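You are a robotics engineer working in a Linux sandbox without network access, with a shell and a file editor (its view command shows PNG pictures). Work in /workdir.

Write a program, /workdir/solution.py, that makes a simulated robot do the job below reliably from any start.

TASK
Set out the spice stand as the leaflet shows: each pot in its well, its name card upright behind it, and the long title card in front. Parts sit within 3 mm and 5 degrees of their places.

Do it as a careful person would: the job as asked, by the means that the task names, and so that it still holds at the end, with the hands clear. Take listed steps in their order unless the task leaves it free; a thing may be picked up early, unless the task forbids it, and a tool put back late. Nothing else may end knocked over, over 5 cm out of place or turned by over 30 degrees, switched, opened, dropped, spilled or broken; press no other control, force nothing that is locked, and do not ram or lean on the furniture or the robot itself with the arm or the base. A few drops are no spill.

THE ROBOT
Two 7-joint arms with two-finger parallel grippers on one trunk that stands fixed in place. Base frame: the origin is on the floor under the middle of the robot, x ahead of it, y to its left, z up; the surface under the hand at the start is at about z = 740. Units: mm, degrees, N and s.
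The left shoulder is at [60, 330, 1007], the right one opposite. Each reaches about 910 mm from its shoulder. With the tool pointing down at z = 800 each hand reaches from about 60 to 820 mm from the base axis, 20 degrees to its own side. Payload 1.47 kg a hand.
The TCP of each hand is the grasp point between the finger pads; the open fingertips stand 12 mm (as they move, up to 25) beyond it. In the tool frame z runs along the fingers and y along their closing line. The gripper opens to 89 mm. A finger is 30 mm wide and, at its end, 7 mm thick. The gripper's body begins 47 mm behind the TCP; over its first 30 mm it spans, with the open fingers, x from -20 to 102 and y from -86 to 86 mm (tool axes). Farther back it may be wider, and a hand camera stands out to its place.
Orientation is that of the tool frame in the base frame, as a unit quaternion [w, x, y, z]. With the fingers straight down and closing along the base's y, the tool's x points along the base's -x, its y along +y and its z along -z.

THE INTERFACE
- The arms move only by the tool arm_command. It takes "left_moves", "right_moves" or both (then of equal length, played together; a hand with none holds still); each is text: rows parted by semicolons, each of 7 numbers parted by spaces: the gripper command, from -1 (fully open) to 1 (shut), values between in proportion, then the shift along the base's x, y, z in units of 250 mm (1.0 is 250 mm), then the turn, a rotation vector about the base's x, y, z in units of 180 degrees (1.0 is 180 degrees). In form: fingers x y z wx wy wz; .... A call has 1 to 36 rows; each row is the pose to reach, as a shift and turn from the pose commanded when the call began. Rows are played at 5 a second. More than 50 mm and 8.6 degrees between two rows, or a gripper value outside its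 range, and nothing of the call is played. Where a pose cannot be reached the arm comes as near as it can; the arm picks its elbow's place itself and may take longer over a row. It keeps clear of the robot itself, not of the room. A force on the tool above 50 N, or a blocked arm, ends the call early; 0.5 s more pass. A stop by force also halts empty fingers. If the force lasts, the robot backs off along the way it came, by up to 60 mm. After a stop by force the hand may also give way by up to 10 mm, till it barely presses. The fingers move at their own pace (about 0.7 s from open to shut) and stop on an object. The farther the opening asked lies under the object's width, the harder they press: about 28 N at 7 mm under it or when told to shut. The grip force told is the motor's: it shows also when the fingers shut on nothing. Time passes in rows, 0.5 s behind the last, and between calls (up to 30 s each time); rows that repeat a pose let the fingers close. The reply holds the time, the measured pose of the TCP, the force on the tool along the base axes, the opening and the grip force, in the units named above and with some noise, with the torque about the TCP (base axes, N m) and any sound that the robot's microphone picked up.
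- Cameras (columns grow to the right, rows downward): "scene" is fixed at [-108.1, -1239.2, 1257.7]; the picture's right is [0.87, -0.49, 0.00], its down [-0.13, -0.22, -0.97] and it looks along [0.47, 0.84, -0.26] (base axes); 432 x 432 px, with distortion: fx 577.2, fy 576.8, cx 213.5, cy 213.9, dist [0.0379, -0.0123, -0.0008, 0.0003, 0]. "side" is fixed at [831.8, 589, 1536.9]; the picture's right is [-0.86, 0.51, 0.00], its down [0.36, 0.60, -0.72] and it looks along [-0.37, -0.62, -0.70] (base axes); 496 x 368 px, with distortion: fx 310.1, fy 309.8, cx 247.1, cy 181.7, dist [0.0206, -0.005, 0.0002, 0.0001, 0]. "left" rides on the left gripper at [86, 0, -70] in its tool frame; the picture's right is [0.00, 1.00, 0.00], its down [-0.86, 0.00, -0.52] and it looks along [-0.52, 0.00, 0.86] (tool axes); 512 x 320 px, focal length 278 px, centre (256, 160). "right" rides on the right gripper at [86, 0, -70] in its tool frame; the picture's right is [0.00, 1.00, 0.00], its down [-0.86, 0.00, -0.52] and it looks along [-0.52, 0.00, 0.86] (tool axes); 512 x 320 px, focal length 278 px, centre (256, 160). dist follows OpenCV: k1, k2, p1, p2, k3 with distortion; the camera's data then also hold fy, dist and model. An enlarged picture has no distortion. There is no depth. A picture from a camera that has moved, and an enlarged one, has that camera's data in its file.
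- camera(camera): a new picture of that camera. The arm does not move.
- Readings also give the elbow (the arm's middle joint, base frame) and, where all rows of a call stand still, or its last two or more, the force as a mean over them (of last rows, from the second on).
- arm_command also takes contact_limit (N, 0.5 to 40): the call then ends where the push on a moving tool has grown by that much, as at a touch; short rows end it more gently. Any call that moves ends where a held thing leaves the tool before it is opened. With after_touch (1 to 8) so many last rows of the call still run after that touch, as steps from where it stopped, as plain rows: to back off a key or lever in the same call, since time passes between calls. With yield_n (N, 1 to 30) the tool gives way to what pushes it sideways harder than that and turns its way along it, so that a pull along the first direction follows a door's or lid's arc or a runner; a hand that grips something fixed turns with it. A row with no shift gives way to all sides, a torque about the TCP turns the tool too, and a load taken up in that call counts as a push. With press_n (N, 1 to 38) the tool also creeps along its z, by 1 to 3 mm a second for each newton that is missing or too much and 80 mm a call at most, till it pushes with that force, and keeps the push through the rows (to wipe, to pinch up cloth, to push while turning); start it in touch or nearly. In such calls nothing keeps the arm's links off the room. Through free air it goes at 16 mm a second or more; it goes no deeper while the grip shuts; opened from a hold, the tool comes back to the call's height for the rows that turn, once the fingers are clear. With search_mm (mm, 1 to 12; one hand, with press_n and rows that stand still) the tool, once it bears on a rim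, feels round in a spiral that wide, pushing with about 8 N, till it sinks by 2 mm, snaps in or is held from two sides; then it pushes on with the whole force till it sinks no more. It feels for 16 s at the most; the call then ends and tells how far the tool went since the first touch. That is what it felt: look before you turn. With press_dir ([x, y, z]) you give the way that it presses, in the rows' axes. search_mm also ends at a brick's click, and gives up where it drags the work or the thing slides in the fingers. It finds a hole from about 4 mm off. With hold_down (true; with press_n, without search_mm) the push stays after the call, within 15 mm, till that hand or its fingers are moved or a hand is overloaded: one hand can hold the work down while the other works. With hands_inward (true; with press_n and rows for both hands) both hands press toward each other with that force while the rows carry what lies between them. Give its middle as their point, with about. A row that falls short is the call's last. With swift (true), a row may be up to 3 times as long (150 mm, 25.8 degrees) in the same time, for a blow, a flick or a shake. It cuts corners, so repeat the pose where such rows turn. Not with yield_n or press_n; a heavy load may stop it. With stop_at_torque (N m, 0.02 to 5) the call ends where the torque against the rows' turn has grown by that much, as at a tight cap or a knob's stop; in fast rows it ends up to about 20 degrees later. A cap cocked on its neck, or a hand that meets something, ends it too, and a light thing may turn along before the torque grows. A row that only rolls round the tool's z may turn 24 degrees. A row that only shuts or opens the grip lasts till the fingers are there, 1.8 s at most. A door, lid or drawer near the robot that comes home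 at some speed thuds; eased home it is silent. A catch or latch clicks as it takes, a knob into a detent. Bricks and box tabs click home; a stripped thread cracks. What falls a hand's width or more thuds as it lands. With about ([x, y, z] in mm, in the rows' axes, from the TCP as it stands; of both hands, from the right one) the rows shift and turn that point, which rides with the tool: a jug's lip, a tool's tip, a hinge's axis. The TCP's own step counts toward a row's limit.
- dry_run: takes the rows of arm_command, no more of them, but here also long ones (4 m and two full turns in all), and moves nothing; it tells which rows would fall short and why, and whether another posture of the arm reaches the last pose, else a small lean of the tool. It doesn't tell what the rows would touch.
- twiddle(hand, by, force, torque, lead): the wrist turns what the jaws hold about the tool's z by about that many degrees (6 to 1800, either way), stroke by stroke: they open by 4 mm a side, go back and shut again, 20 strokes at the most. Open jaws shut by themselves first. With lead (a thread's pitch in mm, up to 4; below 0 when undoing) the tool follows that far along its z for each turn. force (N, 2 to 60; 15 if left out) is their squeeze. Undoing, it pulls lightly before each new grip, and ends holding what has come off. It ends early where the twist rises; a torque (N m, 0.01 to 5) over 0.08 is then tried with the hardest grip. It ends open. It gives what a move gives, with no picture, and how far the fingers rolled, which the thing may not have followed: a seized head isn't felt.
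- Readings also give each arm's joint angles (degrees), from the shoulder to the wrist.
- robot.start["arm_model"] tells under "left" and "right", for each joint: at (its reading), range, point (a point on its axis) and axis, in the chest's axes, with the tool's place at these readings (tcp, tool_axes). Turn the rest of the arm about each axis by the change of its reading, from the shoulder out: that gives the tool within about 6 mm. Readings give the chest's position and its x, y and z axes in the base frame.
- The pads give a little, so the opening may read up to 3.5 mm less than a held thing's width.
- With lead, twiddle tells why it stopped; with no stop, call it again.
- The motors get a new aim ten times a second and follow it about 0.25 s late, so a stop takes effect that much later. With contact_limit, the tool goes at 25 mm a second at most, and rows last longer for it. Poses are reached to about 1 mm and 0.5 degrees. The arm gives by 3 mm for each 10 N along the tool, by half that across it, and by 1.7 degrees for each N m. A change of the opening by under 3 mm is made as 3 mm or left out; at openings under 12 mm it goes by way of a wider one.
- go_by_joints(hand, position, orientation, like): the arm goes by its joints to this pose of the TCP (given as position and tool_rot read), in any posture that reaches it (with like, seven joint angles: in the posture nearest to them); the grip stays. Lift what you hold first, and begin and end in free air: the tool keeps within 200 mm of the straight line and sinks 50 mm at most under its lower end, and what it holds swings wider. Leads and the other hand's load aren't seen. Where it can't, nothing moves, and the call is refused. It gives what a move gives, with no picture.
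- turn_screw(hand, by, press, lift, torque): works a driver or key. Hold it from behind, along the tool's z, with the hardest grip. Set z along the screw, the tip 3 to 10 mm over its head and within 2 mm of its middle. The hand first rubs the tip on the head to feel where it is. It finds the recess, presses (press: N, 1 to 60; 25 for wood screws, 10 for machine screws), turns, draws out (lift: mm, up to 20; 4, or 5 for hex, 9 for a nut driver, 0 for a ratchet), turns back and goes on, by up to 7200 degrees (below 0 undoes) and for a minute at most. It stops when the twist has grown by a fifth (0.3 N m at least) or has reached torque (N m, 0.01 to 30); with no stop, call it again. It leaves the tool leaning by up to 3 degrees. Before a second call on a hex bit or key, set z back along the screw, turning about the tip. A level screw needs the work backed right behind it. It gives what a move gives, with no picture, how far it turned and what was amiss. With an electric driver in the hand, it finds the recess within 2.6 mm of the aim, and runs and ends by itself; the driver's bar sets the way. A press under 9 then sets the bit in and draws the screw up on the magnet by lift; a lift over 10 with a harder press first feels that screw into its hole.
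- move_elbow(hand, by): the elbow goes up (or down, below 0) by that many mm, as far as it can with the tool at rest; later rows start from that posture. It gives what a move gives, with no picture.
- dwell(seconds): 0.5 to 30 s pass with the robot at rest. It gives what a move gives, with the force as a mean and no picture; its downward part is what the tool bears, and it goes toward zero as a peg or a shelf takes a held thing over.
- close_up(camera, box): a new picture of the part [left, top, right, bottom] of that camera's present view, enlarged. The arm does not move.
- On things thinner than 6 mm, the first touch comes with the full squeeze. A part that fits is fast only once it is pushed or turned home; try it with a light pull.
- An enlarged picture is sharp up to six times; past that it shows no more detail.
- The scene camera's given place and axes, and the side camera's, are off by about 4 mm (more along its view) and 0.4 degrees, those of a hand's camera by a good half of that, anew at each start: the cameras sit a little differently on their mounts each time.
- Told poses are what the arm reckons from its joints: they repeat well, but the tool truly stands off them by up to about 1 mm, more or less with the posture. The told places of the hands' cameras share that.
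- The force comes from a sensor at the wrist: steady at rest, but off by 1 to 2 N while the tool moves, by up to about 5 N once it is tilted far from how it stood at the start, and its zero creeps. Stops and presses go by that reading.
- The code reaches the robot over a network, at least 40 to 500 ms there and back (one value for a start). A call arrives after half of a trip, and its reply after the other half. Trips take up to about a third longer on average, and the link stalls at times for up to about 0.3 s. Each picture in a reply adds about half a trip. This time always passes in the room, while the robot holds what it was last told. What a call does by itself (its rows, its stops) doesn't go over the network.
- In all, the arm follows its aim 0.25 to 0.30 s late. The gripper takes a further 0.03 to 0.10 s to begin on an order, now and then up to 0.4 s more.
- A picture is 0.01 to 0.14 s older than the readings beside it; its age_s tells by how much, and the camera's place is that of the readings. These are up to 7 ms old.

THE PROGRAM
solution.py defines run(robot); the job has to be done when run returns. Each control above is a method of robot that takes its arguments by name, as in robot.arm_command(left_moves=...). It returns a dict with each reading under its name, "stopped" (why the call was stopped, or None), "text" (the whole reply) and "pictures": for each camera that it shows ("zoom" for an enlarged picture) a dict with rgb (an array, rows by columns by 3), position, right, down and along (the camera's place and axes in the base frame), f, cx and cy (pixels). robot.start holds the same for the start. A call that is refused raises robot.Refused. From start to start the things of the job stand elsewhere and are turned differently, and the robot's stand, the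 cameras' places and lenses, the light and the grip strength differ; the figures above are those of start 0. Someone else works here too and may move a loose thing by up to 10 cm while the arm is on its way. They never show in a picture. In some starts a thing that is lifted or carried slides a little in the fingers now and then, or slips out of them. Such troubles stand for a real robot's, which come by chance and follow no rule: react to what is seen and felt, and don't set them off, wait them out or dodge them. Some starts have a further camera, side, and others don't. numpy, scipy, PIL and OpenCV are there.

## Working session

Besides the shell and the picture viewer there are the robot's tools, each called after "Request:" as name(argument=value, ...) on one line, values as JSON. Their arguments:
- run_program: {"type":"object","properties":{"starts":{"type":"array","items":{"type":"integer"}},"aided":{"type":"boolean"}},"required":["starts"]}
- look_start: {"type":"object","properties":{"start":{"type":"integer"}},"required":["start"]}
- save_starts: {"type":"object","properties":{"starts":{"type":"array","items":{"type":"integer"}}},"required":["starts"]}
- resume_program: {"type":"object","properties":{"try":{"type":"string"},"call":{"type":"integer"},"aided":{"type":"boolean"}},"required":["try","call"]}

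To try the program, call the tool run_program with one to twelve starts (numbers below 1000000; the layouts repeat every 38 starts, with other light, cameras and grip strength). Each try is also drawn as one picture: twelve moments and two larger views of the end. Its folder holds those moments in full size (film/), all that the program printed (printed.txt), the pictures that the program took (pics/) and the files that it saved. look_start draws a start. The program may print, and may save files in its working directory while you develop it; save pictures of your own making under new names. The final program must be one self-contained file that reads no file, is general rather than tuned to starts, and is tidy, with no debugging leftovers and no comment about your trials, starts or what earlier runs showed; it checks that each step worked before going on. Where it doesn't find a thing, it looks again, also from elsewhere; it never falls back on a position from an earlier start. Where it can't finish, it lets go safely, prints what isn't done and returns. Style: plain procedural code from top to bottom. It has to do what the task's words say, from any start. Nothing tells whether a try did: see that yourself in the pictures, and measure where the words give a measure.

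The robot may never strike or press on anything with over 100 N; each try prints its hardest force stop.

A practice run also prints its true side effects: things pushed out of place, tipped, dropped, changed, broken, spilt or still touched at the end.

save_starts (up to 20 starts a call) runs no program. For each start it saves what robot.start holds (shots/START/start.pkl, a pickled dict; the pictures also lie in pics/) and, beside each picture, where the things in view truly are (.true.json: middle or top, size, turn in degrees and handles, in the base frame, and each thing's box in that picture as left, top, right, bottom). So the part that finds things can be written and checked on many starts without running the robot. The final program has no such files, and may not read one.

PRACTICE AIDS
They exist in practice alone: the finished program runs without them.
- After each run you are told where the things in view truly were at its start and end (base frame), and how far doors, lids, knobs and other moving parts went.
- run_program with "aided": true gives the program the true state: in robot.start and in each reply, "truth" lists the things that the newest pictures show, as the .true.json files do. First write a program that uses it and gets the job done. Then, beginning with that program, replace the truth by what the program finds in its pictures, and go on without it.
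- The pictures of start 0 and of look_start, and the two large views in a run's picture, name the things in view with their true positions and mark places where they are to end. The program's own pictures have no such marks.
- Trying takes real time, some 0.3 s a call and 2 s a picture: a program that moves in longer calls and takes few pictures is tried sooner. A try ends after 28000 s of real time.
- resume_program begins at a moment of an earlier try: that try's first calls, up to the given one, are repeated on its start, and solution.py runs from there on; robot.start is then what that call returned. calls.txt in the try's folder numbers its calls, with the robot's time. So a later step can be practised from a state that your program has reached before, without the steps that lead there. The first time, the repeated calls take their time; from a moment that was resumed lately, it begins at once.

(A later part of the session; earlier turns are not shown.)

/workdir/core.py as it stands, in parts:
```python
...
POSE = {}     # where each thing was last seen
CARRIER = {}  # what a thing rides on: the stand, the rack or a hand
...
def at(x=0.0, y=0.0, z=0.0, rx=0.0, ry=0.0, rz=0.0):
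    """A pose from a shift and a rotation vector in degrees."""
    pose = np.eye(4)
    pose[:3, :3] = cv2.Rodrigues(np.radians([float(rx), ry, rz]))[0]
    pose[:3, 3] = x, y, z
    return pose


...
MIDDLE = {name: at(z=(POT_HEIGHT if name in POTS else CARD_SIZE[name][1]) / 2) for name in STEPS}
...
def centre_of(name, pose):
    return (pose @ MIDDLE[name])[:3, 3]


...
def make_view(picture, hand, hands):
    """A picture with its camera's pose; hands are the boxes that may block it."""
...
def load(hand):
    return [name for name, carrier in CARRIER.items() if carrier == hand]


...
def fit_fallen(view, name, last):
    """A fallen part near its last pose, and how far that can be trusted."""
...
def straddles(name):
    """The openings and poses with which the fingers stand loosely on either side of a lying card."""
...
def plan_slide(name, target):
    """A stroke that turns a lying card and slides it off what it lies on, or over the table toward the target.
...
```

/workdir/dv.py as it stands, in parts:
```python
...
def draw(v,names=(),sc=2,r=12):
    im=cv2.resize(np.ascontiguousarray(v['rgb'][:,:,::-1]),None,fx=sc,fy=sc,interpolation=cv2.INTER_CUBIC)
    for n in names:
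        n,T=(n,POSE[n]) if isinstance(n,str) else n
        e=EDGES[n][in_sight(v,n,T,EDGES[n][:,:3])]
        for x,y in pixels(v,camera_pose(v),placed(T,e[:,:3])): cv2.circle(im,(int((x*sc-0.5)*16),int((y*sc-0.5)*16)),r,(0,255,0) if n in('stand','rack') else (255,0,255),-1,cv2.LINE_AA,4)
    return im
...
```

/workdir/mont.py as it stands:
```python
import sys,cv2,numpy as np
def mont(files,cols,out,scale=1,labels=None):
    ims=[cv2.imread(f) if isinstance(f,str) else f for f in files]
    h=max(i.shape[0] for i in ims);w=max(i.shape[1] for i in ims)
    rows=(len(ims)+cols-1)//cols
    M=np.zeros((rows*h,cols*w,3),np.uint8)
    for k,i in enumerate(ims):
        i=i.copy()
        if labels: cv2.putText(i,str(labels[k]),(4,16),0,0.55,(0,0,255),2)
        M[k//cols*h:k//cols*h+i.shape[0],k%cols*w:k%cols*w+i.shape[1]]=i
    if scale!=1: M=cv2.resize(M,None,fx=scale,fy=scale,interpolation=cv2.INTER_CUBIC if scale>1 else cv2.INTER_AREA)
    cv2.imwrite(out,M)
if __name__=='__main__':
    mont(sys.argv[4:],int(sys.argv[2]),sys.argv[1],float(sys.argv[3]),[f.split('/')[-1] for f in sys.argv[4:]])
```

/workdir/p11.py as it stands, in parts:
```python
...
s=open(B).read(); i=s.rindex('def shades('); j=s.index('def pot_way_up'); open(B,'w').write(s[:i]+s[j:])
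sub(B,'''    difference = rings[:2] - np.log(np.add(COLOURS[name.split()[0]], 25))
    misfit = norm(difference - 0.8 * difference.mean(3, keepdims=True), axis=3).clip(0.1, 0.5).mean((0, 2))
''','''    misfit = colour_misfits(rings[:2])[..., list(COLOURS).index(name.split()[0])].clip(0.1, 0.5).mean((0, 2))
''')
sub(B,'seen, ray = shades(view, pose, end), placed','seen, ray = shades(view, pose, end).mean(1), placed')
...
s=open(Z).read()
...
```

```bash
cd /workdir; sed -n 421,800p src/e_work.py; cat src/z_dev.py
```

```text
        grip = inv(POSE[name] @ MIDDLE[name]) @ tool(hand)
        grip = at(rz=90 - heading(grip[:, 1])) @ grip
        pose = plan_put_down(hand, name, free_spot(hand, name), grip, 60)[1]
    travel(hand, eased(hand, raised(pose, HOVER)))
    lower(hand, raised(pose, -6))
    let_go(name)
    lose(name)
    back_off(hand)


def post_other_hand(name):
    """The hand that does not set this part goes out of the way or, for a card, to where it can watch."""
    if name in POTS:
        park("right")
    else:
        travel("left", watch_pose(name), FULLY_OPEN)


def take(name):
    """Pick a part up."""
    hand = hand_for(name)
    for _ in range(4):
        post_other_hand(name)
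        _, turn, grip = plan_take(name, POSE["stand"], things(name))
        travel(hand, eased(hand, raised(stood_up(POSE[name]) @ turn @ grip, 70)), approach_opening(name))
        if still_there(take_view(hand), name):
            seen, POSE[name] = POSE[name], stood_up(POSE[name]) @ turn
            if grasp(hand, name, POSE[name] @ grip, ((seen - stood_up(seen)) @ grip)[:3, 3]):
                return
            POSE[name] = seen
            rise(hand, 70)
            look_again(name)
    lose(name)
    raise Trouble("the %s could not be taken" % name)


def watch(name):
    """A close view of a card and the stand, from the left hand, tied to the stand's known pose."""
    view = take_view("left", placed(POSE["stand"] @ SEAT[name], (0, 0, HOVER)), 250)
    guesses = [POSE["stand"]] + sweep(view, POSE["stand"], EDGES["stand"], 8, [0])
    pose, quality = best_fit(view, "stand", guesses, (3, 3, 1.5, 0.15, 0.15, 0.4))
    if quality < SURE:
        raise Trouble("the stand is not where it was")
    view["pose"] = POSE["stand"] @ inv(pose) @ view["pose"]
    return view


def measure_held(name):
    """Measure the stand, and how the part lies in the fingers; returns whether it can be seated so."""
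    hand = hand_for(name)
    view = stand_view(hand)
    if name in POTS:
        guess = POSE[name] @ at(rz=heading((inv(POSE[name]) @ tool(hand))[:, 1]) - 90)
        spreads = (5, 0.7, 5, 0.5, 6, 0)
        pose, quality = fit(view, name, guess, spreads, 4)
        if quality < 0.8:
            slid = [guess @ at(x, 0, z + 30, ry=turn) @ at(z=-30)
                    for x in (-7, 0, 7) for z in (-12, -6, 0, 6, 12) for turn in range(-42, 43, 14)]
            pose, quality = best_fit(view, name, [pose] + slid, spreads)
        pose = pose @ inv(guess) @ POSE[name]
    else:
        pose, quality = fit_askew(watch(name), name, POSE[name])
    if quality < 0.45:
        return False
    POSE[name] = pose
    return name in CARDS or -pose[:3, 2] @ tool(hand)[:3, 2] > np.cos(np.radians(30))


def seating(name, seat, lift):
    """The hand's pose that brings the part it holds this far above its seat."""
    return raised(POSE["stand"] @ seat, lift) @ inv(POSE[name]) @ tool(hand_for(name))


def steady_card(hand, pose):
    """Stand a card on its edge: the fingers close in without gripping it, and open again."""
    move(hand, pose, opening=4.2, still=7)
    set_fingers(hand, 13)


def seat_part(name):
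    """Bring the held part over its place, set it in and let go."""
    hand = hand_for(name)
    post_other_hand(name)
    _, seat = plan_seat(name, POSE["stand"], inv(POSE[name]) @ tool(hand), things(name))
    travel(hand, eased(hand, seating(name, seat, HOVER)))
    for _ in range(6):
        expected = seating(name, seat, 0)
        if not measure_held(name):
            break
        change = parts(inv(expected) @ seating(name, seat, 0))
        if norm(change[:3]) > 6 or norm(change[3:]) > 4:
            travel(hand, eased(hand, seating(name, seat, HOVER)))
            continue
        move(hand, seating(name, seat, DEPTH + 6), step=8)
        goal = seating(name, seat, 0.3)
        short = lower(hand, goal, 2.5)
        if 3 < short < DEPTH - 4:
            short = lower(hand, goal, 1.5, 7)
        if short < 5:
            resting = tool(hand)
            let_go(name)
            POSE[name], CARRIER[name] = POSE["stand"] @ seat, "stand"
            if name in CARDS:
                steady_card(hand, resting)
            move(hand, raised(AIM[hand], 28), step=10, still=0)
            rise(hand, 40)
            return
        move(hand, eased(hand, raised(AIM[hand], HOVER - short)), step=8, still=3)
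    if name in POTS:
        put_down(hand, name)
    raise Trouble("the %s could not be seated as it lay in the fingers" % name)


def how_it_sits(view, name):
    """What a view from above shows of a part in its place: "right", "leaning" or "unseen"."""
    pose, quality = (fit_in_well if name in POTS else fit_in_slot)(view, name, POSE["stand"] @ SEAT[name])
    if quality < 0.5 or not in_seat(name, pose):
        return "unseen"
    POSE[name] = pose
    return "leaning" if name in CARDS and leans(pose) else "right"


def straighten(name):
    """Reach over the top of a card that leans in its slot, and stand it up."""
    seat, height = POSE["stand"] @ SEAT[name], CARD_SIZE[name][1]
    overlap, opening = (13, 14) if name == "title card" else (7, 20)
    foot = seat @ at(y=0.8 * np.sign(parts(inv(seat) @ POSE[name])[3]))
    points, places, options = skin(hand_boxes(opening)), (-37, 37) if name == "title card" else (0,), []
    for hand, x, flip, tilt in itertools.product(SHOULDER, places, (0, 180), range(-50, 51, 10)):
        pose = foot @ at(x, 0, height - overlap + 15 * np.sin(np.radians(abs(tilt))), rz=flip) @ at(ry=tilt)
        pose = pose @ DOWN @ at(z=-fingertip(opening))
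        gap = clearance(placed(pose, points), things(name))
        cost = strain(hand, pose) + strain(hand, raised(pose, 20))
        options.append((cost + (tilt / 12) ** 2 + max(0, 3 - gap) ** 2 + 8 * (hand == "left"), hand, pose))
    _, hand, pose = min(options, key=lambda option: option[0])
    park(other(hand))
    travel(hand, eased(hand, raised(pose, 40)), opening)
    pose = inv(POSE["stand"]) @ pose
    stand_view(hand)
    pose = POSE["stand"] @ pose
    move(hand, raised(pose, overlap + 4), step=10, still=0)
    if lower(hand, pose, 3, 3) < 3:
        steady_card(hand, pose)
    move(hand, raised(AIM[hand], 18), step=10, still=0)
    rise(hand, 35)


def look_at_stand(target, distance, turn=0, slant=27):
    """A slanting view of a point of the stand, across its slots."""
    stand, options = POSE["stand"], []
    for hand, side in itertools.product(SHOULDER, (90, -90)):
        pose = viewpoint(hand, placed(stand, target), heading(stand[:, 0]) + side + turn, slant, distance)
        cost = strain(hand, pose) + norm((pose - tool(hand))[:3, 3]) / 40 + max(0, slack(hand, pose) - 330)
        options.append((cost + 100 * bool(load(hand)), hand, pose))
    _, hand, pose = min(options, key=lambda option: option[0])
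    park(other(hand))
    travel(hand, pose, FULLY_OPEN)
    return stand_view(hand)


def check_part(name, just_set):
    """Look closely at a part in its place and mend what is amiss; returns whether it sat right."""
    state = how_it_sits(stand_view(hand_for(name)), name) if just_set else "unseen"
    for distance, turn, slant in ((220, 20, 27), (220, -35, 27), (250, 0, 45)):
        if state == "unseen":
            state = how_it_sits(look_at_stand(placed(SEAT[name], (0, 0, 35)), distance, turn, slant), name)
    if state == "leaning":
        straighten(name)
    if state == "unseen":
        lose(name)
    return state == "right"


def right_pot(name):
    """Pick a fallen pot up and put it on the free table: upright if there is room to, else as it lies."""
    centre, options = centre_of(name, POSE[name]), []
    hand = nearer_hand(centre)
    for price, pose, opening in ((0, POSE[name], 60), (150, at(*centre) @ inv(MIDDLE[name]), 70)):
        cost, taking, putting = plan_righting(hand, name, pose, opening)
        options.append((price + cost, taking, putting, opening))
    cost, taking, putting, opening = min(options, key=lambda option: option[0])
    if cost > 800:
        raise Trouble("the %s lies out of reach" % name)
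    park(other(hand))
    travel(hand, eased(hand, backed(taking, 55)), opening)
    if grasp(hand, name, taking):
        put_down(hand, name, putting)
    else:
        back_off(hand)


def recover_pot(name):
    """Find a pot that has gone missing, and bring it to where it can be taken again."""
    for _ in range(6):
        if name in CARRIER:
            withdraw(CARRIER[name])
        lose(name)
        pose = POSE[name] = find_fallen(name)
        upright = pose[2, 2] > 0.99
        if upright and norm((pose - POSE["stand"] @ SEAT[name])[:3, 3]) < 5:
            POSE[name], CARRIER[name] = POSE["stand"] @ SEAT[name], "stand"
            return
        if upright and abs(pose[2, 3] - floor_under(pose)) < 5:
            POSE[name] = at(*pose[:2, 3], floor_under(pose))
            return
        right_pot(name)
    raise Trouble("the %s could not be stood up" % name)


def feel_table_edge():
    """Find the table's front edge with the side of the fingers."""
    pose = straddle(130, OPEN_SIDE, TABLE - 10, 90, 14)
    park("left")
    travel("right", raised(pose, 60), 14)
    touched = lower("right", pose, 5) < 3 and move("right", at(250) @ pose, step=2.5, limit=3)
    edge = tool("right")[0, 3] + 15
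    move("right", at(-10, 0, 5) @ AIM["right"], step=5, still=0)
    rise("right", 70)
    if not touched:
        raise Trouble("the table's edge was not felt")
    ROBOT["edge"] = edge


def slide_card(name, opening, start, turned, end):
    """Slide a lying card along between the fingers, which stand loosely about it and do not squeeze it."""
    park("left")
    travel("right", eased("right", raised(start, 50)), opening)
    short = max(-1, lower("right", raised(start, -4), 4, 3) - 4)
    if short < 4:
        if on_table(start, opening):
            move("right", raised(turned, short), raised(end, short), step=12, still=2, press=4)
        else:
            move("right", *(raised(pose, short + 1) for pose in (start, turned, end)), step=5, still=2, limit=3)
        POSE[name] = tool("right") @ inv(raised(start, short)) @ POSE[name]
    lose(name)
    rise("right", 70)


def take_by_faces(name, pose):
    """Pick a fallen card up; returns whether the hand has it so that it can be seated."""
    park("left")
    travel("right", eased("right", raised(backed(pose, 38), 40)), 14)
    if not grasp("right", name, pose):
        move("right", backed(pose, 38), raised(backed(pose, 38), 60), step=10)
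        lose(name)
    elif seating_cost(name, inv(POSE[name]) @ tool("right")) >= AWKWARD:
        put_down("right", name)
    park("right")
    return name in CARRIER


def recover_card(name):
    """Find a card that has gone missing and take it; one that lies flat is slid over the table's edge for that."""
    look_again(name)
    for _ in range(14):
        pose = find_fallen(name)
        pose = POSE[name] = pose if pose[:3, 0] @ LOST[name][:3, 0] > 0 else pose @ at(rz=180)
        for carrier, slot in free_slots(name):
            if norm((pose - slot)[:3, 3]) < 4 and pose[2, 2] > 0.98 and abs(pose[2, 0]) < 0.05:
                POSE[name], CARRIER[name] = slot, carrier
                return
        grip = plan_face_grip(name)
        if grip:
            POSE[name], pose = grip
            if take_by_faces(name, pose):
                return
            continue
        if "edge" not in ROBOT:
            feel_table_edge()
        turning_place = np.array([ROBOT["edge"] + 100, OPEN_SIDE, TABLE])
        if norm(centre_of(name, pose) - turning_place + (40, 0, 0)) < 75:
            slide_card(name, *plan_last_slide(name))
        else:
            slide_card(name, *plan_slide(name, turning_place))
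    raise Trouble("the %s could not be picked up" % name)


def set_part(name):
    """Get a part into its place from wherever it is; returns whether there was anything to do."""
    for attempt in range(5):
        if name in LOST:
            (recover_pot if name in POTS else recover_card)(name)
            LOST.pop(name, None)
        to_set = not seated(name)
        if to_set:
            if name not in load(hand_for(name)):
                take(name)
            seat_part(name)
        if check_part(name, to_set):
            return to_set or attempt > 0
    raise Trouble("the %s does not sit right" % name)


def inspect():
    """Look the whole stand over; returns the parts that are not seen to sit right."""
    view = look_at_stand((0, 0, 60), 300)
    return [name for name in STEPS if how_it_sits(view, name) != "right"]


def regroup():
    """After any trouble: lift the hands clear, and find the stand again."""
    for hand in ("right", "left"):
        park(hand)
    if "stand" in POSE:
        find_stand("right" if load("left") else "left", POSE["stand"][:2, 3])


def persist(step, *arguments):
    """Do a step; after trouble, regroup and try again."""
    for attempt in range(5):
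        try:
            if attempt:
                regroup()
                if step is set_part:
                    draw_stand_near()
            return step(*arguments)
        except (Trouble, ROBOT["robot"].Refused) as trouble:
            print("Trouble: %s." % trouble)
    raise Trouble("the trouble does not go away")


def survey():
    """Find the stand, the pots and the cards."""
    for hand in SHOULDER:
        park(hand)
    calibrate("left", (650, 20))
    x, y = POSE["stand"][:2, 3]
    if find_pots((x, y + 245)):
        raise Trouble("the pots were not all found")
    calibrate("right", (x, y))
    find_cards((x, y - 270))


def finish():
    """Put the stand back and look it over, till there is nothing left to mend."""
    for _ in range(4):
        persist(push_stand_back)
        if not any([persist(set_part, name) for name in persist(inspect)]):
            return
    raise Trouble("the parts do not stay right")


def withdraw(hand):
    """Put down what a hand still holds, and take the hand out of the way."""
    for name in load(hand):
        put_down(hand, name)
    park(hand)


def run(robot):
    ROBOT.update(robot=robot, readings=robot.start)
    for hand in SHOULDER:
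        AIM[hand], OPENING[hand], MOUNT[hand] = tool(hand), FULLY_OPEN, at()
    try:
        persist(survey)
        persist(draw_stand_near)
        for name in STEPS:
            persist(set_part, name)
        finish()
        print("The spice stand is set out.")
    except Trouble as trouble:
        print("Not finished: %s." % trouble)
        print("Not in place:", ", ".join(name for name in STEPS if not seated(name)) or "nothing")
    for hand in ("right", "left"):
        try:
            withdraw(hand)
        except (Trouble, robot.Refused) as trouble:
            print("The %s hand is not clear: %s." % (hand, trouble))


# ======== development only
import pickle as _pk, time as _tm, traceback as _tb
np.set_printoptions(precision=2, suppress=True, linewidth=200)
_D = {"n": 0, "truth": {}}
def _wrap(fname, after=None, before=None):
    f = globals()[fname]
    def g(*a, **k):
        if before: before(*a, **k)
        r = f(*a, **k)
        if after: after(r, *a, **k)
        return r
    globals()[fname] = g
def _clock(): return "%6.1f" % ROBOT["readings"].get("clock", 0)
def _mv(r, hand, *goals, **k):
    R = ROBOT["readings"]; e = parts(inv(goals[-1]) @ tool(hand)) if goals else np.zeros(6)
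    print(_clock(), "  mv", hand[0], tool(hand)[:3, 3].round(), "e", e[:3].round(1), round(norm(e[3:]), 1), "sl %d roll %d w %.1f" % (slack(hand, tool(hand)), roll(hand, tool(hand)), width(hand)),
          "F", np.round(R[hand + "_wrist_force"], 0), "j", np.round(R[hand + "_joint angles"][:3]).astype(int), R["stopped"] or "", "SOUND " + R["text"][-200:] if "thud" in R["text"] or "click" in R["text"] else "")
_wrap("move", _mv)
_wrap("park", lambda r, h: print(_clock(), "  park", h, tool(h)[:3, 3].round(), np.round(ROBOT["readings"][h + "_joint angles"]), ROBOT["readings"]["stopped"] or ""))
_make = make_view
def make_view(picture, hand, hands):
    v = _make(picture, hand, hands); _D["n"] += 1; v["n"] = _D["n"]
    d = {k: picture[k] for k in ("position", "right", "down", "along", "f", "cx", "cy")}
    d["png"] = cv2.imencode(".png", np.array(picture["rgb"])[:, :, ::-1])[1]
    _pk.dump(dict(picture=d, hand=hand, hands=hands, POSE=dict(POSE), MOUNT=dict(MOUNT), CARRIER=dict(CARRIER), tools={h: tool(h) for h in SHOULDER}), open("v%03d.pkl" % v["n"], "wb"))
    return v
def _bf(r, view, name, *a, **k):
  import sys
  if a[1][0] != 12 and sys._getframe(2).f_code.co_name != "fit_in_well" and sys._getframe(3).f_code.co_name != "find_cards" or name == "rack": print(_clock(), "  fit v%d" % view["n"], name, parts(r[0]).round(1), "q %.2f" % r[1])
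_wrap("best_fit", _bf)
def _f(r, view, name, guess, *a, **k):
    import sys
    if sys._getframe(2).f_code.co_name in ("still_there", "measure_held", "fit_in_well", "take"):
        print(_clock(), "  fit v%d" % view["n"], name, "d", parts(inv(guess) @ r[0]).round(1), "q %.2f" % r[1])
_wrap("fit", _f)
_wrap("calibrate", lambda r, h, *a: print(_clock(), "MOUNT", h, parts(MOUNT[h])))
_wrap("plan_pull", lambda r: print(_clock(), "PULL", r))
_wrap("find_pots", lambda r, *a: print(_clock(), "POTS missing", r, {n[:4]: POSE[n][:3, 3].round().tolist() for n in POTS if n in POSE}, "pot board" in POSE))
_wrap("set_part", None, lambda n, *a: print(_clock(), "PART", n))
def _tr(name):
    t = ROBOT["readings"].get("truth", []); t = t["things"] if isinstance(t, dict) else t
    name = {"title card": "long title card"}.get(name, name.replace(" card", " name card"))
    return next(("TRUE tilt %s" % x["tilt"] for x in t if x["name"] == name), "")
_wrap("how_it_sits", lambda r, v, n: print(_clock(), "SITS v%d" % v["n"], n, r, parts(inv(POSE["stand"] @ SEAT[n]) @ POSE[n]).round(1) if n in POSE else "", _tr(n)))
_wrap("inspect", lambda r: print(_clock(), "INSPECT", r))
_wrap("straighten", None, lambda n: print(_clock(), "STRAIGHTEN", n))
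_wrap("regroup", None, lambda: print(_clock(), "REGROUP", ROBOT["readings"]["stopped"], "lost", {k: v[:3, 3].round() for k, v in LOST.items()}, ROBOT["readings"]["text"].split("right_elbow")[1].split("chest position")[0][25:].replace("\n", " ")))
def _tt(name):
    t = ROBOT["readings"].get("truth", []); t = t["things"] if isinstance(t, dict) else t
    name = {"title card": "long title card"}.get(name, name.replace(" card", " name card"))
    return next(("TRUE %s %s" % (x["centre"], x["tilt"]) for x in t if x["name"] == name), "")
def _pt(P, n): return "%s tilt %d top %d" % ((P @ MIDDLE[n])[:3, 3].round(), np.degrees(np.arccos(P[2, 2].clip(-1, 1))), heading(P[:, 2]))
for _f in ("fit_tumbled", "fit_strewn"): _wrap(_f, lambda r, v, n, *c: print(_clock(), "TUMBLED v%d" % v["n"], n, _pt(r[0], n), "q %.2f" % r[1], colour_doubt(v, n, r[0]) < ALIKE, _tt(n)))
_wrap("plan_righting", lambda r, h, n, p, o: print(_clock(), "RIGHTING", h, o, "cost %d" % r[0], "take", r[1][:3, 3].round(), r[1][:3, 2], "put", r[2][:3, 3].round(), r[2][:3, 2]))
_mh = measure_held
def measure_held(name, *a):
    b = POSE[name]; r = _mh(name, *a); print(_clock(), "HELD", name, parts(inv(b) @ POSE[name])); return r
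_wrap("lower", lambda r, *a, **k: print(_clock(), "  lower short %.1f" % r))
def _verdict():
    t = {}
    for c in ("scene", "right", "left"):
        r = ROBOT["robot"].camera(camera=c).get("truth")
        if r is None: return ""
        t.update({x["name"]: x for x in (r["things"] if isinstance(r, dict) else r)})
    t = {**_D["truth"], **t}
    if "spice stand" not in t: return "no stand"
    S = at(*t["spice stand"]["centre"][:2], 740, rz=t["spice stand"]["yaw"]); bad = []; worst = 0
    for n in STEPS:
        x = t.get({"title card": "long title card"}.get(n, n.replace(" card", " name card")))
        if not x: bad.append(n + "?"); continue
        e = placed(inv(S @ SEAT[n]), x["centre"]) - (0, 0, 19 if n in POTS else CARD_SIZE[n][1] / 2); worst = max(worst, norm(e))
        if norm(e) > 3 or x["tilt"] > 2: bad.append("%s %s tilt %s" % (n, e.round(), x["tilt"]))
    return "VERDICT %s worst %.1f" % (bad or "ok", worst)
_arm = {}
def _keep(r, hand, *a):
    ROBOT["robot"]; t = ROBOT["readings"].get("truth")
    if t is not None: _D["truth"].update({x["name"]: x for x in (t["things"] if isinstance(t, dict) else t)})
_wrap("move", lambda r, hand, *a, **k: _keep(r, hand))
_wrap("park", lambda r, hand: _keep(r, hand))
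_run = run
def run(robot):
    import sys, io
    out = sys.stdout; log = open("log.txt", "w"); sys.stdout = log; t = _tm.time()
    try:
        _run(robot)
    except Exception:
        _tb.print_exc(file=log); print("EXC", _tb.format_exc().splitlines()[-1], file=log)
    finally:
        sys.stdout = out; log.close()
    L = open("log.txt").read().splitlines()
    print("real %.0f s" % (_tm.time() - t), [l.split("INSPECT")[1] for l in L if "INSPECT" in l], "straighten", sum("STRAIGHTEN" in l for l in L), [l[:90] for l in L if l.startswith(("Trouble", "Not", "EXC", "The"))], _verdict())

_wrap("plan_slide", lambda r, n, t: print(_clock(), "SLIDE", n, "op %d" % r[0], r[1][:3, 3].round(), "turn %d" % parts(inv(r[1]) @ r[2])[5], "to", r[3][:3, 3].round()))
_wrap("plan_last_slide", lambda r, n: print(_clock(), "LASTSLIDE", n, r[1][:3, 3].round(), "turn %d" % parts(inv(r[1]) @ r[2])[5], "to", r[3][:3, 3].round()))
_wrap("feel_table_edge", lambda r: print(_clock(), "EDGE", ROBOT["edge"]))
_wrap("plan_face_grip", lambda r, n: r and print(_clock(), "FACEGRIP", r[1][:3, 3].round(), r[1][:3, 2], r[1][:3, 0], "in card", (inv(r[0]) @ r[1])[:3, 3].round(), (inv(r[0]) @ r[1])[:3, 2], "seat %d" % seating_cost(n, inv(r[0]) @ r[1])))
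_wrap("put_down", None, lambda h, n, *a: print(_clock(), "PUTDOWN", n))
_wrap("recover_card", lambda r, n: print(_clock(), "RECOVERED", n, CARRIER.get(n)))
_T0 = _tm.time()
class _Late(Exception): pass
def _dog(*a, **k):
    if _tm.time() - _T0 > 1800: raise _Late("watchdog")
_wrap("take_view", None, _dog)
```

```bash
cd /workdir; cat dv.py ed.py exp.py x11.py hook_drop.py; ls runs | tail -30; ls runs/066_start430 runs/066_start430/pics | head -30
```

```text
import pickle,glob,time,sys
for f in sorted(glob.glob('/workdir/src/[a-e]_*.py')): exec(open(f).read())
from mont import mont
np.set_printoptions(precision=2,suppress=True,linewidth=170)
def lv(run,n):
    d=pickle.load(open('/workdir/runs/%s/v%03d.pkl'%(run,n),'rb')); p=d['picture']; p['rgb']=cv2.imdecode(p['png'],1)[:,:,::-1]
    for D,k in((POSE,'POSE'),(MOUNT,'MOUNT'),(CARRIER,'CARRIER')): D.clear(); D.update(d[k])
    v=make_view(p,d['hand'],d['hands']); v['rgb']=p['rgb']; v['tools']=d['tools']; return v
def draw(v,names=(),sc=2,r=12):
    im=cv2.resize(np.ascontiguousarray(v['rgb'][:,:,::-1]),None,fx=sc,fy=sc,interpolation=cv2.INTER_CUBIC)
    for n in names:
        n,T=(n,POSE[n]) if isinstance(n,str) else n
        e=EDGES[n][in_sight(v,n,T,EDGES[n][:,:3])]
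        for x,y in pixels(v,camera_pose(v),placed(T,e[:,:3])): cv2.circle(im,(int((x*sc-0.5)*16),int((y*sc-0.5)*16)),r,(0,255,0) if n in('stand','rack') else (255,0,255),-1,cv2.LINE_AA,4)
    return im
if __name__=='__main__':
    run=sys.argv[1]; sc=float(sys.argv[2]); ims=[]; ns=[int(a) for a in sys.argv[3:] if a.isdigit()]
    for n in ns:
        v=lv(run,n); ims.append(draw(v,[] if 'raw' in sys.argv else list(POSE),sc))
    mont(ims,max(1,int(1600/512/sc)),'/workdir/v/a.png',1,ns)
import re
def sub(f,a,b):
    s=open(f).read(); assert a in s,(f,a); open(f,'w').write(s.replace(a,b))
def subdef(f,name,new):
    s=open(f).read(); i=s.index('def %s('%name); m=re.search(r'\n\n\n(?=\S)',s[i:]); j=i+m.start() if m else len(s.rstrip('\n'))
    open(f,'w').write(s[:i]+new.strip('\n')+s[j:] if new else s[:i]+s[j+3:])
A,B,C,D,W,Z=['src/'+n+'.py' for n in('a_model','b_vision','c_motion','d_find','e_work','z_dev')]
"""python3 exp.py RUN VIEW tail.py : solution.py = core + saved state + tail"""
import sys,pickle,glob,numpy as np
run,n,tail=sys.argv[1:4]
d=pickle.load(open('runs/%s/v%03d.pkl'%(run,int(n)),'rb'))
s=''.join(open(f).read() for f in sorted(glob.glob('src/[a-e]_*.py')))
if 'dev' in sys.argv: s+=open('src/z_dev.py').read()
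s+='\nnp.set_printoptions(precision=2, suppress=True, linewidth=200)\ndef restore(robot):\n    ROBOT.update(robot=robot, readings=robot.start, drawn=np.zeros(2))\n'
s+='    POSE.update({k:np.array(v) for k,v in %r.items()})\n'%{k:v.tolist() for k,v in d['POSE'].items()}
s+='    MOUNT.update({k:np.array(v) for k,v in %r.items()})\n    CARRIER.update(%r)\n'%({k:v.tolist() for k,v in d['MOUNT'].items()},d['CARRIER'])
s+='''    for h in SHOULDER:
        AIM[h]=tool(h); OPENING[h]=width(h) if not load(h) else 30 if h=="left" else 0
def TR(name,r=None):
    t=(r or ROBOT["readings"]).get("truth",[]); t=t["things"] if isinstance(t,dict) else t
    name={"title card":"long title card","stand":"spice stand"}.get(name,name.replace(" card"," name card"))
    return next((x for x in t if x["name"]==name),{})
'''
s+=open(tail).read()
if 'dev' in sys.argv: s+="""
_x=run
def run(robot):
    import sys
    out=sys.stdout; sys.stdout=open("log.txt","w")
    try: _x(robot)
    except Exception: print(_tb.format_exc()[-600:])
    finally:
        sys.stdout.close(); sys.stdout=out
        print("".join(l for l in open("log.txt") if not l.lstrip()[:1].isdigit()))
"""
open('solution.py','w').write(s)
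def run(robot):
    restore(robot); ROBOT["home"]=POSE["stand"]; CARRIER.pop("sumac card",None); POSE.pop("sumac card",None)
    LOST["sumac card"]=at(619,-268,846); print(TR("sumac card"))
    regroup(); print(TR("sumac card"))
    persist(set_part,"sumac card")
    print("done",[ (n,TR(n).get("centre"),TR(n).get("tilt")) for n in ("sumac card",)])

# ======== practice drops
import sys as _sys
_DR = {}
_move0 = move
def move(hand, *goals, **k):
    if not _DR:
        rng = _DR["rng"] = np.random.default_rng(int(abs(sum(ROBOT["robot"].start["left_position"]) * 1000)))
        pool = POOL
        _DR["plan"] = {str(n): (int(rng.uniform() < FAR), rng.uniform(0.0, 1.0)) for n in rng.choice(pool, NDROP, replace=False)}
        print("DROPPLAN", _DR["plan"])
    names = load(hand)
    f = _sys._getframe(1)
    if names and names[0] in _DR["plan"] and f.f_code.co_name == "travel" and goals:
        leg, frac = _DR["plan"][names[0]]
        vertical = norm((goals[0] - AIM[hand])[:2, 3]) < 5 and goals[0][2, 3] > AIM[hand][2, 3]
        if (leg == 0 and vertical and frac < 0.25) or not vertical:
            if leg == 0: frac = 0.4 + 2.4 * frac if vertical else 0.2 * (frac - 0.25)
            P = path(hand, AIM[hand], goals[0], 3)
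            del _DR["plan"][names[0]]
            _move0(hand, P[int(frac * (len(P) - 1))], step=20, still=1)
            print(_clock(), "DROP", names[0], POSE[names[0]][:3, 3].round())
            _move0(hand, opening=width(hand) + 5, still=4)
            AIM[hand] = tool(hand); lose(names[0])
            print(_clock(), "LANDED", _tt(names[0]))
            raise Trouble("the %s was let fall" % names[0])
    return _move0(hand, *goals, **k)
064_start410
064_start411
065_start412
065_start413
065_start414
065_start415
065_start416
065_start417
065_start418
065_start419
065_start420
065_start421
065_start422
065_start423
066_start424
066_start425
066_start426
066_start427
066_start428
066_start429
066_start430
066_start431
066_start432
066_start433
066_start434
066_start435
067_start427
067_start430
067_start431
067_start434
runs/066_start430:
calls.txt
film
film.png
pics
printed.txt
solution.py

runs/066_start430/pics:
000_left.json
000_left.png
000_right.json
000_right.png
000_scene.json
000_scene.png
000_side.json
000_side.png
005_left.json
005_left.png
008_left.json
008_left.png
011_left.json
011_left.png
015_left.json
015_left.png
019_right.json
019_right.png
022_right.json
022_right.png
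025_right.json
```

```bash
cd /workdir; cat > off.py <<'EOF'
from dv import *
import json
def lp(run,fn,hand=None):
    """a picture of a final-build run as a view (state must be set before)"""
    p=json.load(open('/workdir/runs/%s/pics/%s.json'%(run,fn)))
    p['rgb']=cv2.imread('/workdir/runs/%s/pics/%s.png'%(run,fn))[:,:,::-1]
    hand=hand or fn.split('_')[1]
    v=make_view(p,hand,[]); v['rgb']=p['rgb']; return v
def show(ims,cols=2): mont(ims,cols,'/workdir/v/a.png',1,list(range(len(ims))))
EOF
cat runs/066_start430/pics/250_zoom.json; echo; cat runs/066_start430/printed.txt | head -30; ls runs/066_start430/pics/*.png | tail -30 | xargs -n1 basename | tr '\n' ' '; sed -n 235,275p runs/066_start430/calls.txt | cut -c1-150
```

```text
{"position": [726.2, -391.3, 979.5], "right": [-0.9661, -0.2581, 0.0023], "down": [-0.177, 0.6688, 0.7221], "along": [-0.1879, 0.6972, -0.6918], "f": 467.4, "cx": 257.7, "cy": 244.2, "age_s": 0.029}
Trouble: the paprika card slipped out of the fingers.
Trouble: there is no room to slide the paprika card.
Trouble: there is no room to slide the paprika card.
Trouble: there is no room to slide the paprika card.
Trouble: there is no room to slide the paprika card.
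Not finished: the trouble does not go away.
Not in place: paprika card, turmeric card, oregano card, title card
168_right.png 172_left.png 181_left.png 188_left.png 190_left.png 199_left.png 205_left.png 210_left.png 218_left.png 225_left.png 228_right.png 240_left.png 244_right.png 247_zoom.png 250_zoom.png 252_zoom.png 267_zoom.png 269_zoom.png 274_left.png 277_right.png 279_zoom.png 282_zoom.png 286_left.png 289_right.png 291_zoom.png 294_zoom.png 298_left.png 301_right.png 303_zoom.png 306_zoom.png 235 492.7 s arm_command
236 492.7 s camera
237 497.1 s arm_command
238 497.2 s close_up
239 505.0 s arm_command
240 505.0 s close_up
241 510.7 s arm_command
242 512.0 s go_by_joints
243 516.9 s arm_command
244 517.0 s camera
245 522.0 s go_by_joints
246 524.9 s arm_command
247 524.9 s camera
248 529.3 s arm_command
249 529.4 s close_up
250 536.3 s arm_command
251 536.4 s close_up
252 542.1 s arm_command
253 543.3 s go_by_joints
254 547.4 s arm_command
255 547.4 s camera
256 553.0 s go_by_joints
257 555.9 s arm_command
258 556.0 s camera
259 560.3 s arm_command
260 560.3 s close_up
261 568.0 s arm_command
262 568.0 s close_up
263 573.6 s arm_command
264 575.0 s go_by_joints
```

```bash
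cd /workdir; cat > o1.py <<'EOF'
from off import *
v=lv('067_start430',42); print(CARRIER, list(POSE))
name='paprika card'; POSE.pop(name,None); CARRIER.pop(name,None)
ims=[]
for fn in ('250_zoom','269_zoom'):
    v=lp('066_start430',fn,'right')
    last=at(684,-329,762,rz=-88)@at(rx=90)@inv(MIDDLE[name])
    pose,q=fit_fallen(v,name,last); print(centre_of(name,pose),q,pose[:3,:3])
    ims.append(draw(v,[(name,pose),'rack'],1.5))
show(ims)
POSE[name]=pose
print('in rack',(inv(POSE['rack'])@pose@MIDDLE[name]).round(2))
print([ (o,p[:3,3]) for o,p in straddles(name)])
EOF
python3 o1.py
```

```text
{'paprika card': 'rack', 'turmeric card': 'rack', 'oregano card': 'rack', 'title card': 'rack', 'salt pot': 'stand', 'pepper pot': 'stand', 'sumac pot': 'stand', 'salt card': 'stand', 'pepper card': 'stand', 'sumac card': 'stand', 'paprika pot': 'stand', 'turmeric pot': 'stand', 'oregano pot': 'stand'} ['stand', 'pot board', 'title card', 'rack', 'salt card', 'pepper card', 'sumac card', 'paprika card', 'turmeric card', 'oregano card', 'salt pot', 'pepper pot', 'sumac pot', 'paprika pot', 'turmeric pot', 'oregano pot']
[ 750.65 -270.64  783.5 ] 0.3494893701850704 [[-0.42  0.9   0.11]
 [-0.55 -0.35  0.76]
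 [ 0.72  0.26  0.64]]
[ 683.48 -330.36  760.45] 0.9403679370880127 [[ 0.03  0.22 -0.97]
 [-1.   -0.04 -0.04]
 [-0.05  0.97  0.22]]
in rack [[ 0.98 -0.    0.22 22.48]
 [ 0.21  0.23 -0.95 24.73]
 [-0.05  0.97  0.22 20.45]
 [ 0.    0.    0.    1.  ]]
[]
```

View /workdir/v/a.png

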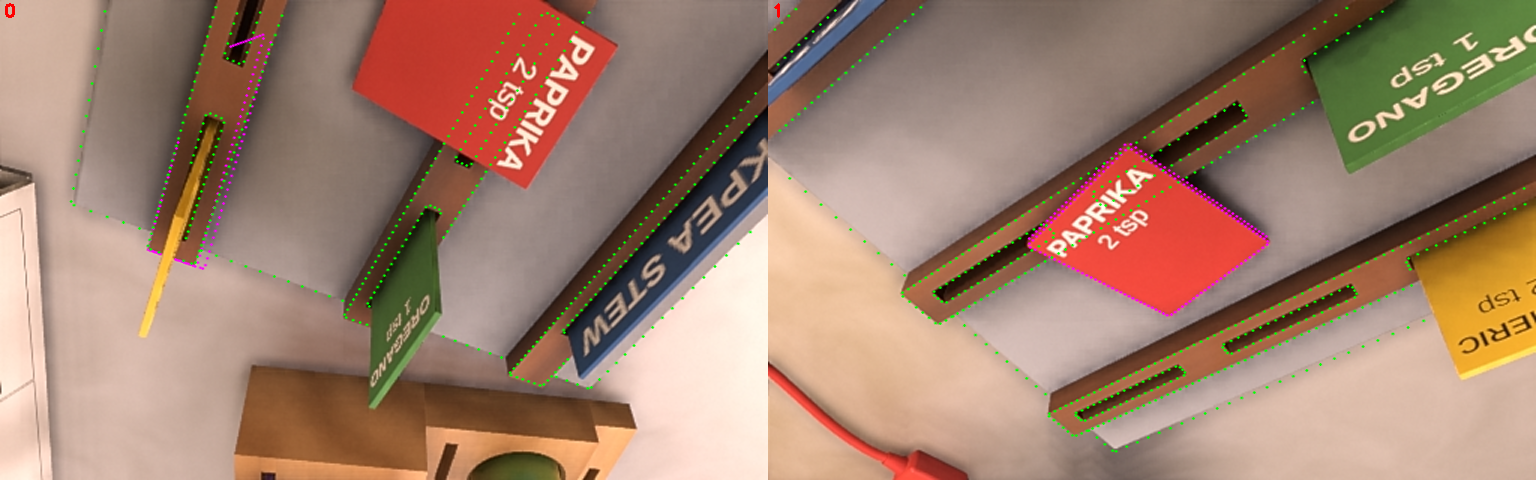

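```bash
cd /workdir; cat > o2.py <<'EOF'
from off import *
v=lv('067_start434',59); print(CARRIER)
name='oregano card'; POSE.pop(name,None); CARRIER.pop(name,None)
ims=[]
import glob
print([f.split('/')[-1] for f in sorted(glob.glob('runs/066_start434/pics/3*.png'))])
for fn,last in (('337_zoom',at(646,-180,760)),('358_zoom',at(646,-95,749)),('362_zoom',at(646,-95,749))):
    v=lp('066_start434',fn,'right')
    last=last@at(rz=-102)@at(rx=90)@inv(MIDDLE[name])
    pose,q=fit_fallen(v,name,last); print(centre_of(name,pose),q,pose[:3,:3])
    ims.append(draw(v,[(name,pose),'rack','stand'],1.5))
    POSE[name]=pose
    print('in rack',(inv(POSE['rack'])@pose@MIDDLE[name]).round(2))
    print([ (o,p[:3,3]) for o,p in straddles(name)])
    try:
        r=plan_slide(name,np.array([330,-700,740])); print(r[0],[p[:3,3] for p in r[1:]])
    except Trouble as t: print(t)
    POSE.pop(name)
show(ims)
EOF
python3 o2.py; grep -c slipped runs/06[456]_*/printed.txt | grep -v ':0'; grep -h slipped runs/06[456]_*/printed.txt | sort | uniq -c
```

```text
{'oregano card': 'rack', 'title card': 'rack', 'salt pot': 'stand', 'pepper pot': 'stand', 'sumac pot': 'stand', 'salt card': 'stand', 'pepper card': 'stand', 'sumac card': 'stand', 'paprika pot': 'stand', 'turmeric pot': 'stand', 'oregano pot': 'stand', 'paprika card': 'stand', 'turmeric card': 'stand'}
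['301_right.png', '312_left.png', '316_right.png', '318_zoom.png', '320_zoom.png', '331_left.png', '334_right.png', '337_zoom.png', '339_zoom.png', '345_zoom.png', '349_zoom.png', '353_left.png', '356_right.png', '358_zoom.png', '362_zoom.png']
[ 645.86 -152.52  761.43] 0.8790635466575623 [[ 0.16  0.2   0.97]
 [ 0.99  0.01 -0.16]
 [-0.04  0.98 -0.19]]
in rack [[ -0.97   0.01   0.25 -72.51]
 [  0.25   0.2    0.95  31.3 ]
 [ -0.04   0.98  -0.19  21.43]
 [  0.     0.     0.     1.  ]]
[]
there is no room to slide the oregano card
[645.9  -95.55 749.58] 0.913047194480896 [[-0.2   0.01  0.98]
 [-0.96 -0.23 -0.19]
 [ 0.22 -0.97  0.06]]
in rack [[   0.93    0.23    0.28 -129.23]
 [  -0.28   -0.01    0.96   36.56]
 [   0.22   -0.97    0.06    9.58]
 [   0.      0.      0.      1.  ]]
[]
there is no room to slide the oregano card
[646.2  -95.11 748.53] 0.9294731904720438 [[ 0.2  -0.02  0.98]
 [ 0.95  0.24 -0.19]
 [-0.23  0.97  0.07]]
in rack [[  -0.93   -0.24    0.28 -129.65]
 [   0.28   -0.      0.96   36.9 ]
 [  -0.23    0.97    0.07    8.53]
 [   0.      0.      0.      1.  ]]
[]
there is no room to slide the oregano card
runs/066_start430/printed.txt:1
runs/066_start431/printed.txt:1
runs/066_start432/printed.txt:1
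runs/066_start434/printed.txt:2
      2 Trouble: the oregano card slipped out of the fingers.
      2 Trouble: the paprika card slipped out of the fingers.
      1 Trouble: the salt card slipped out of the fingers.
```

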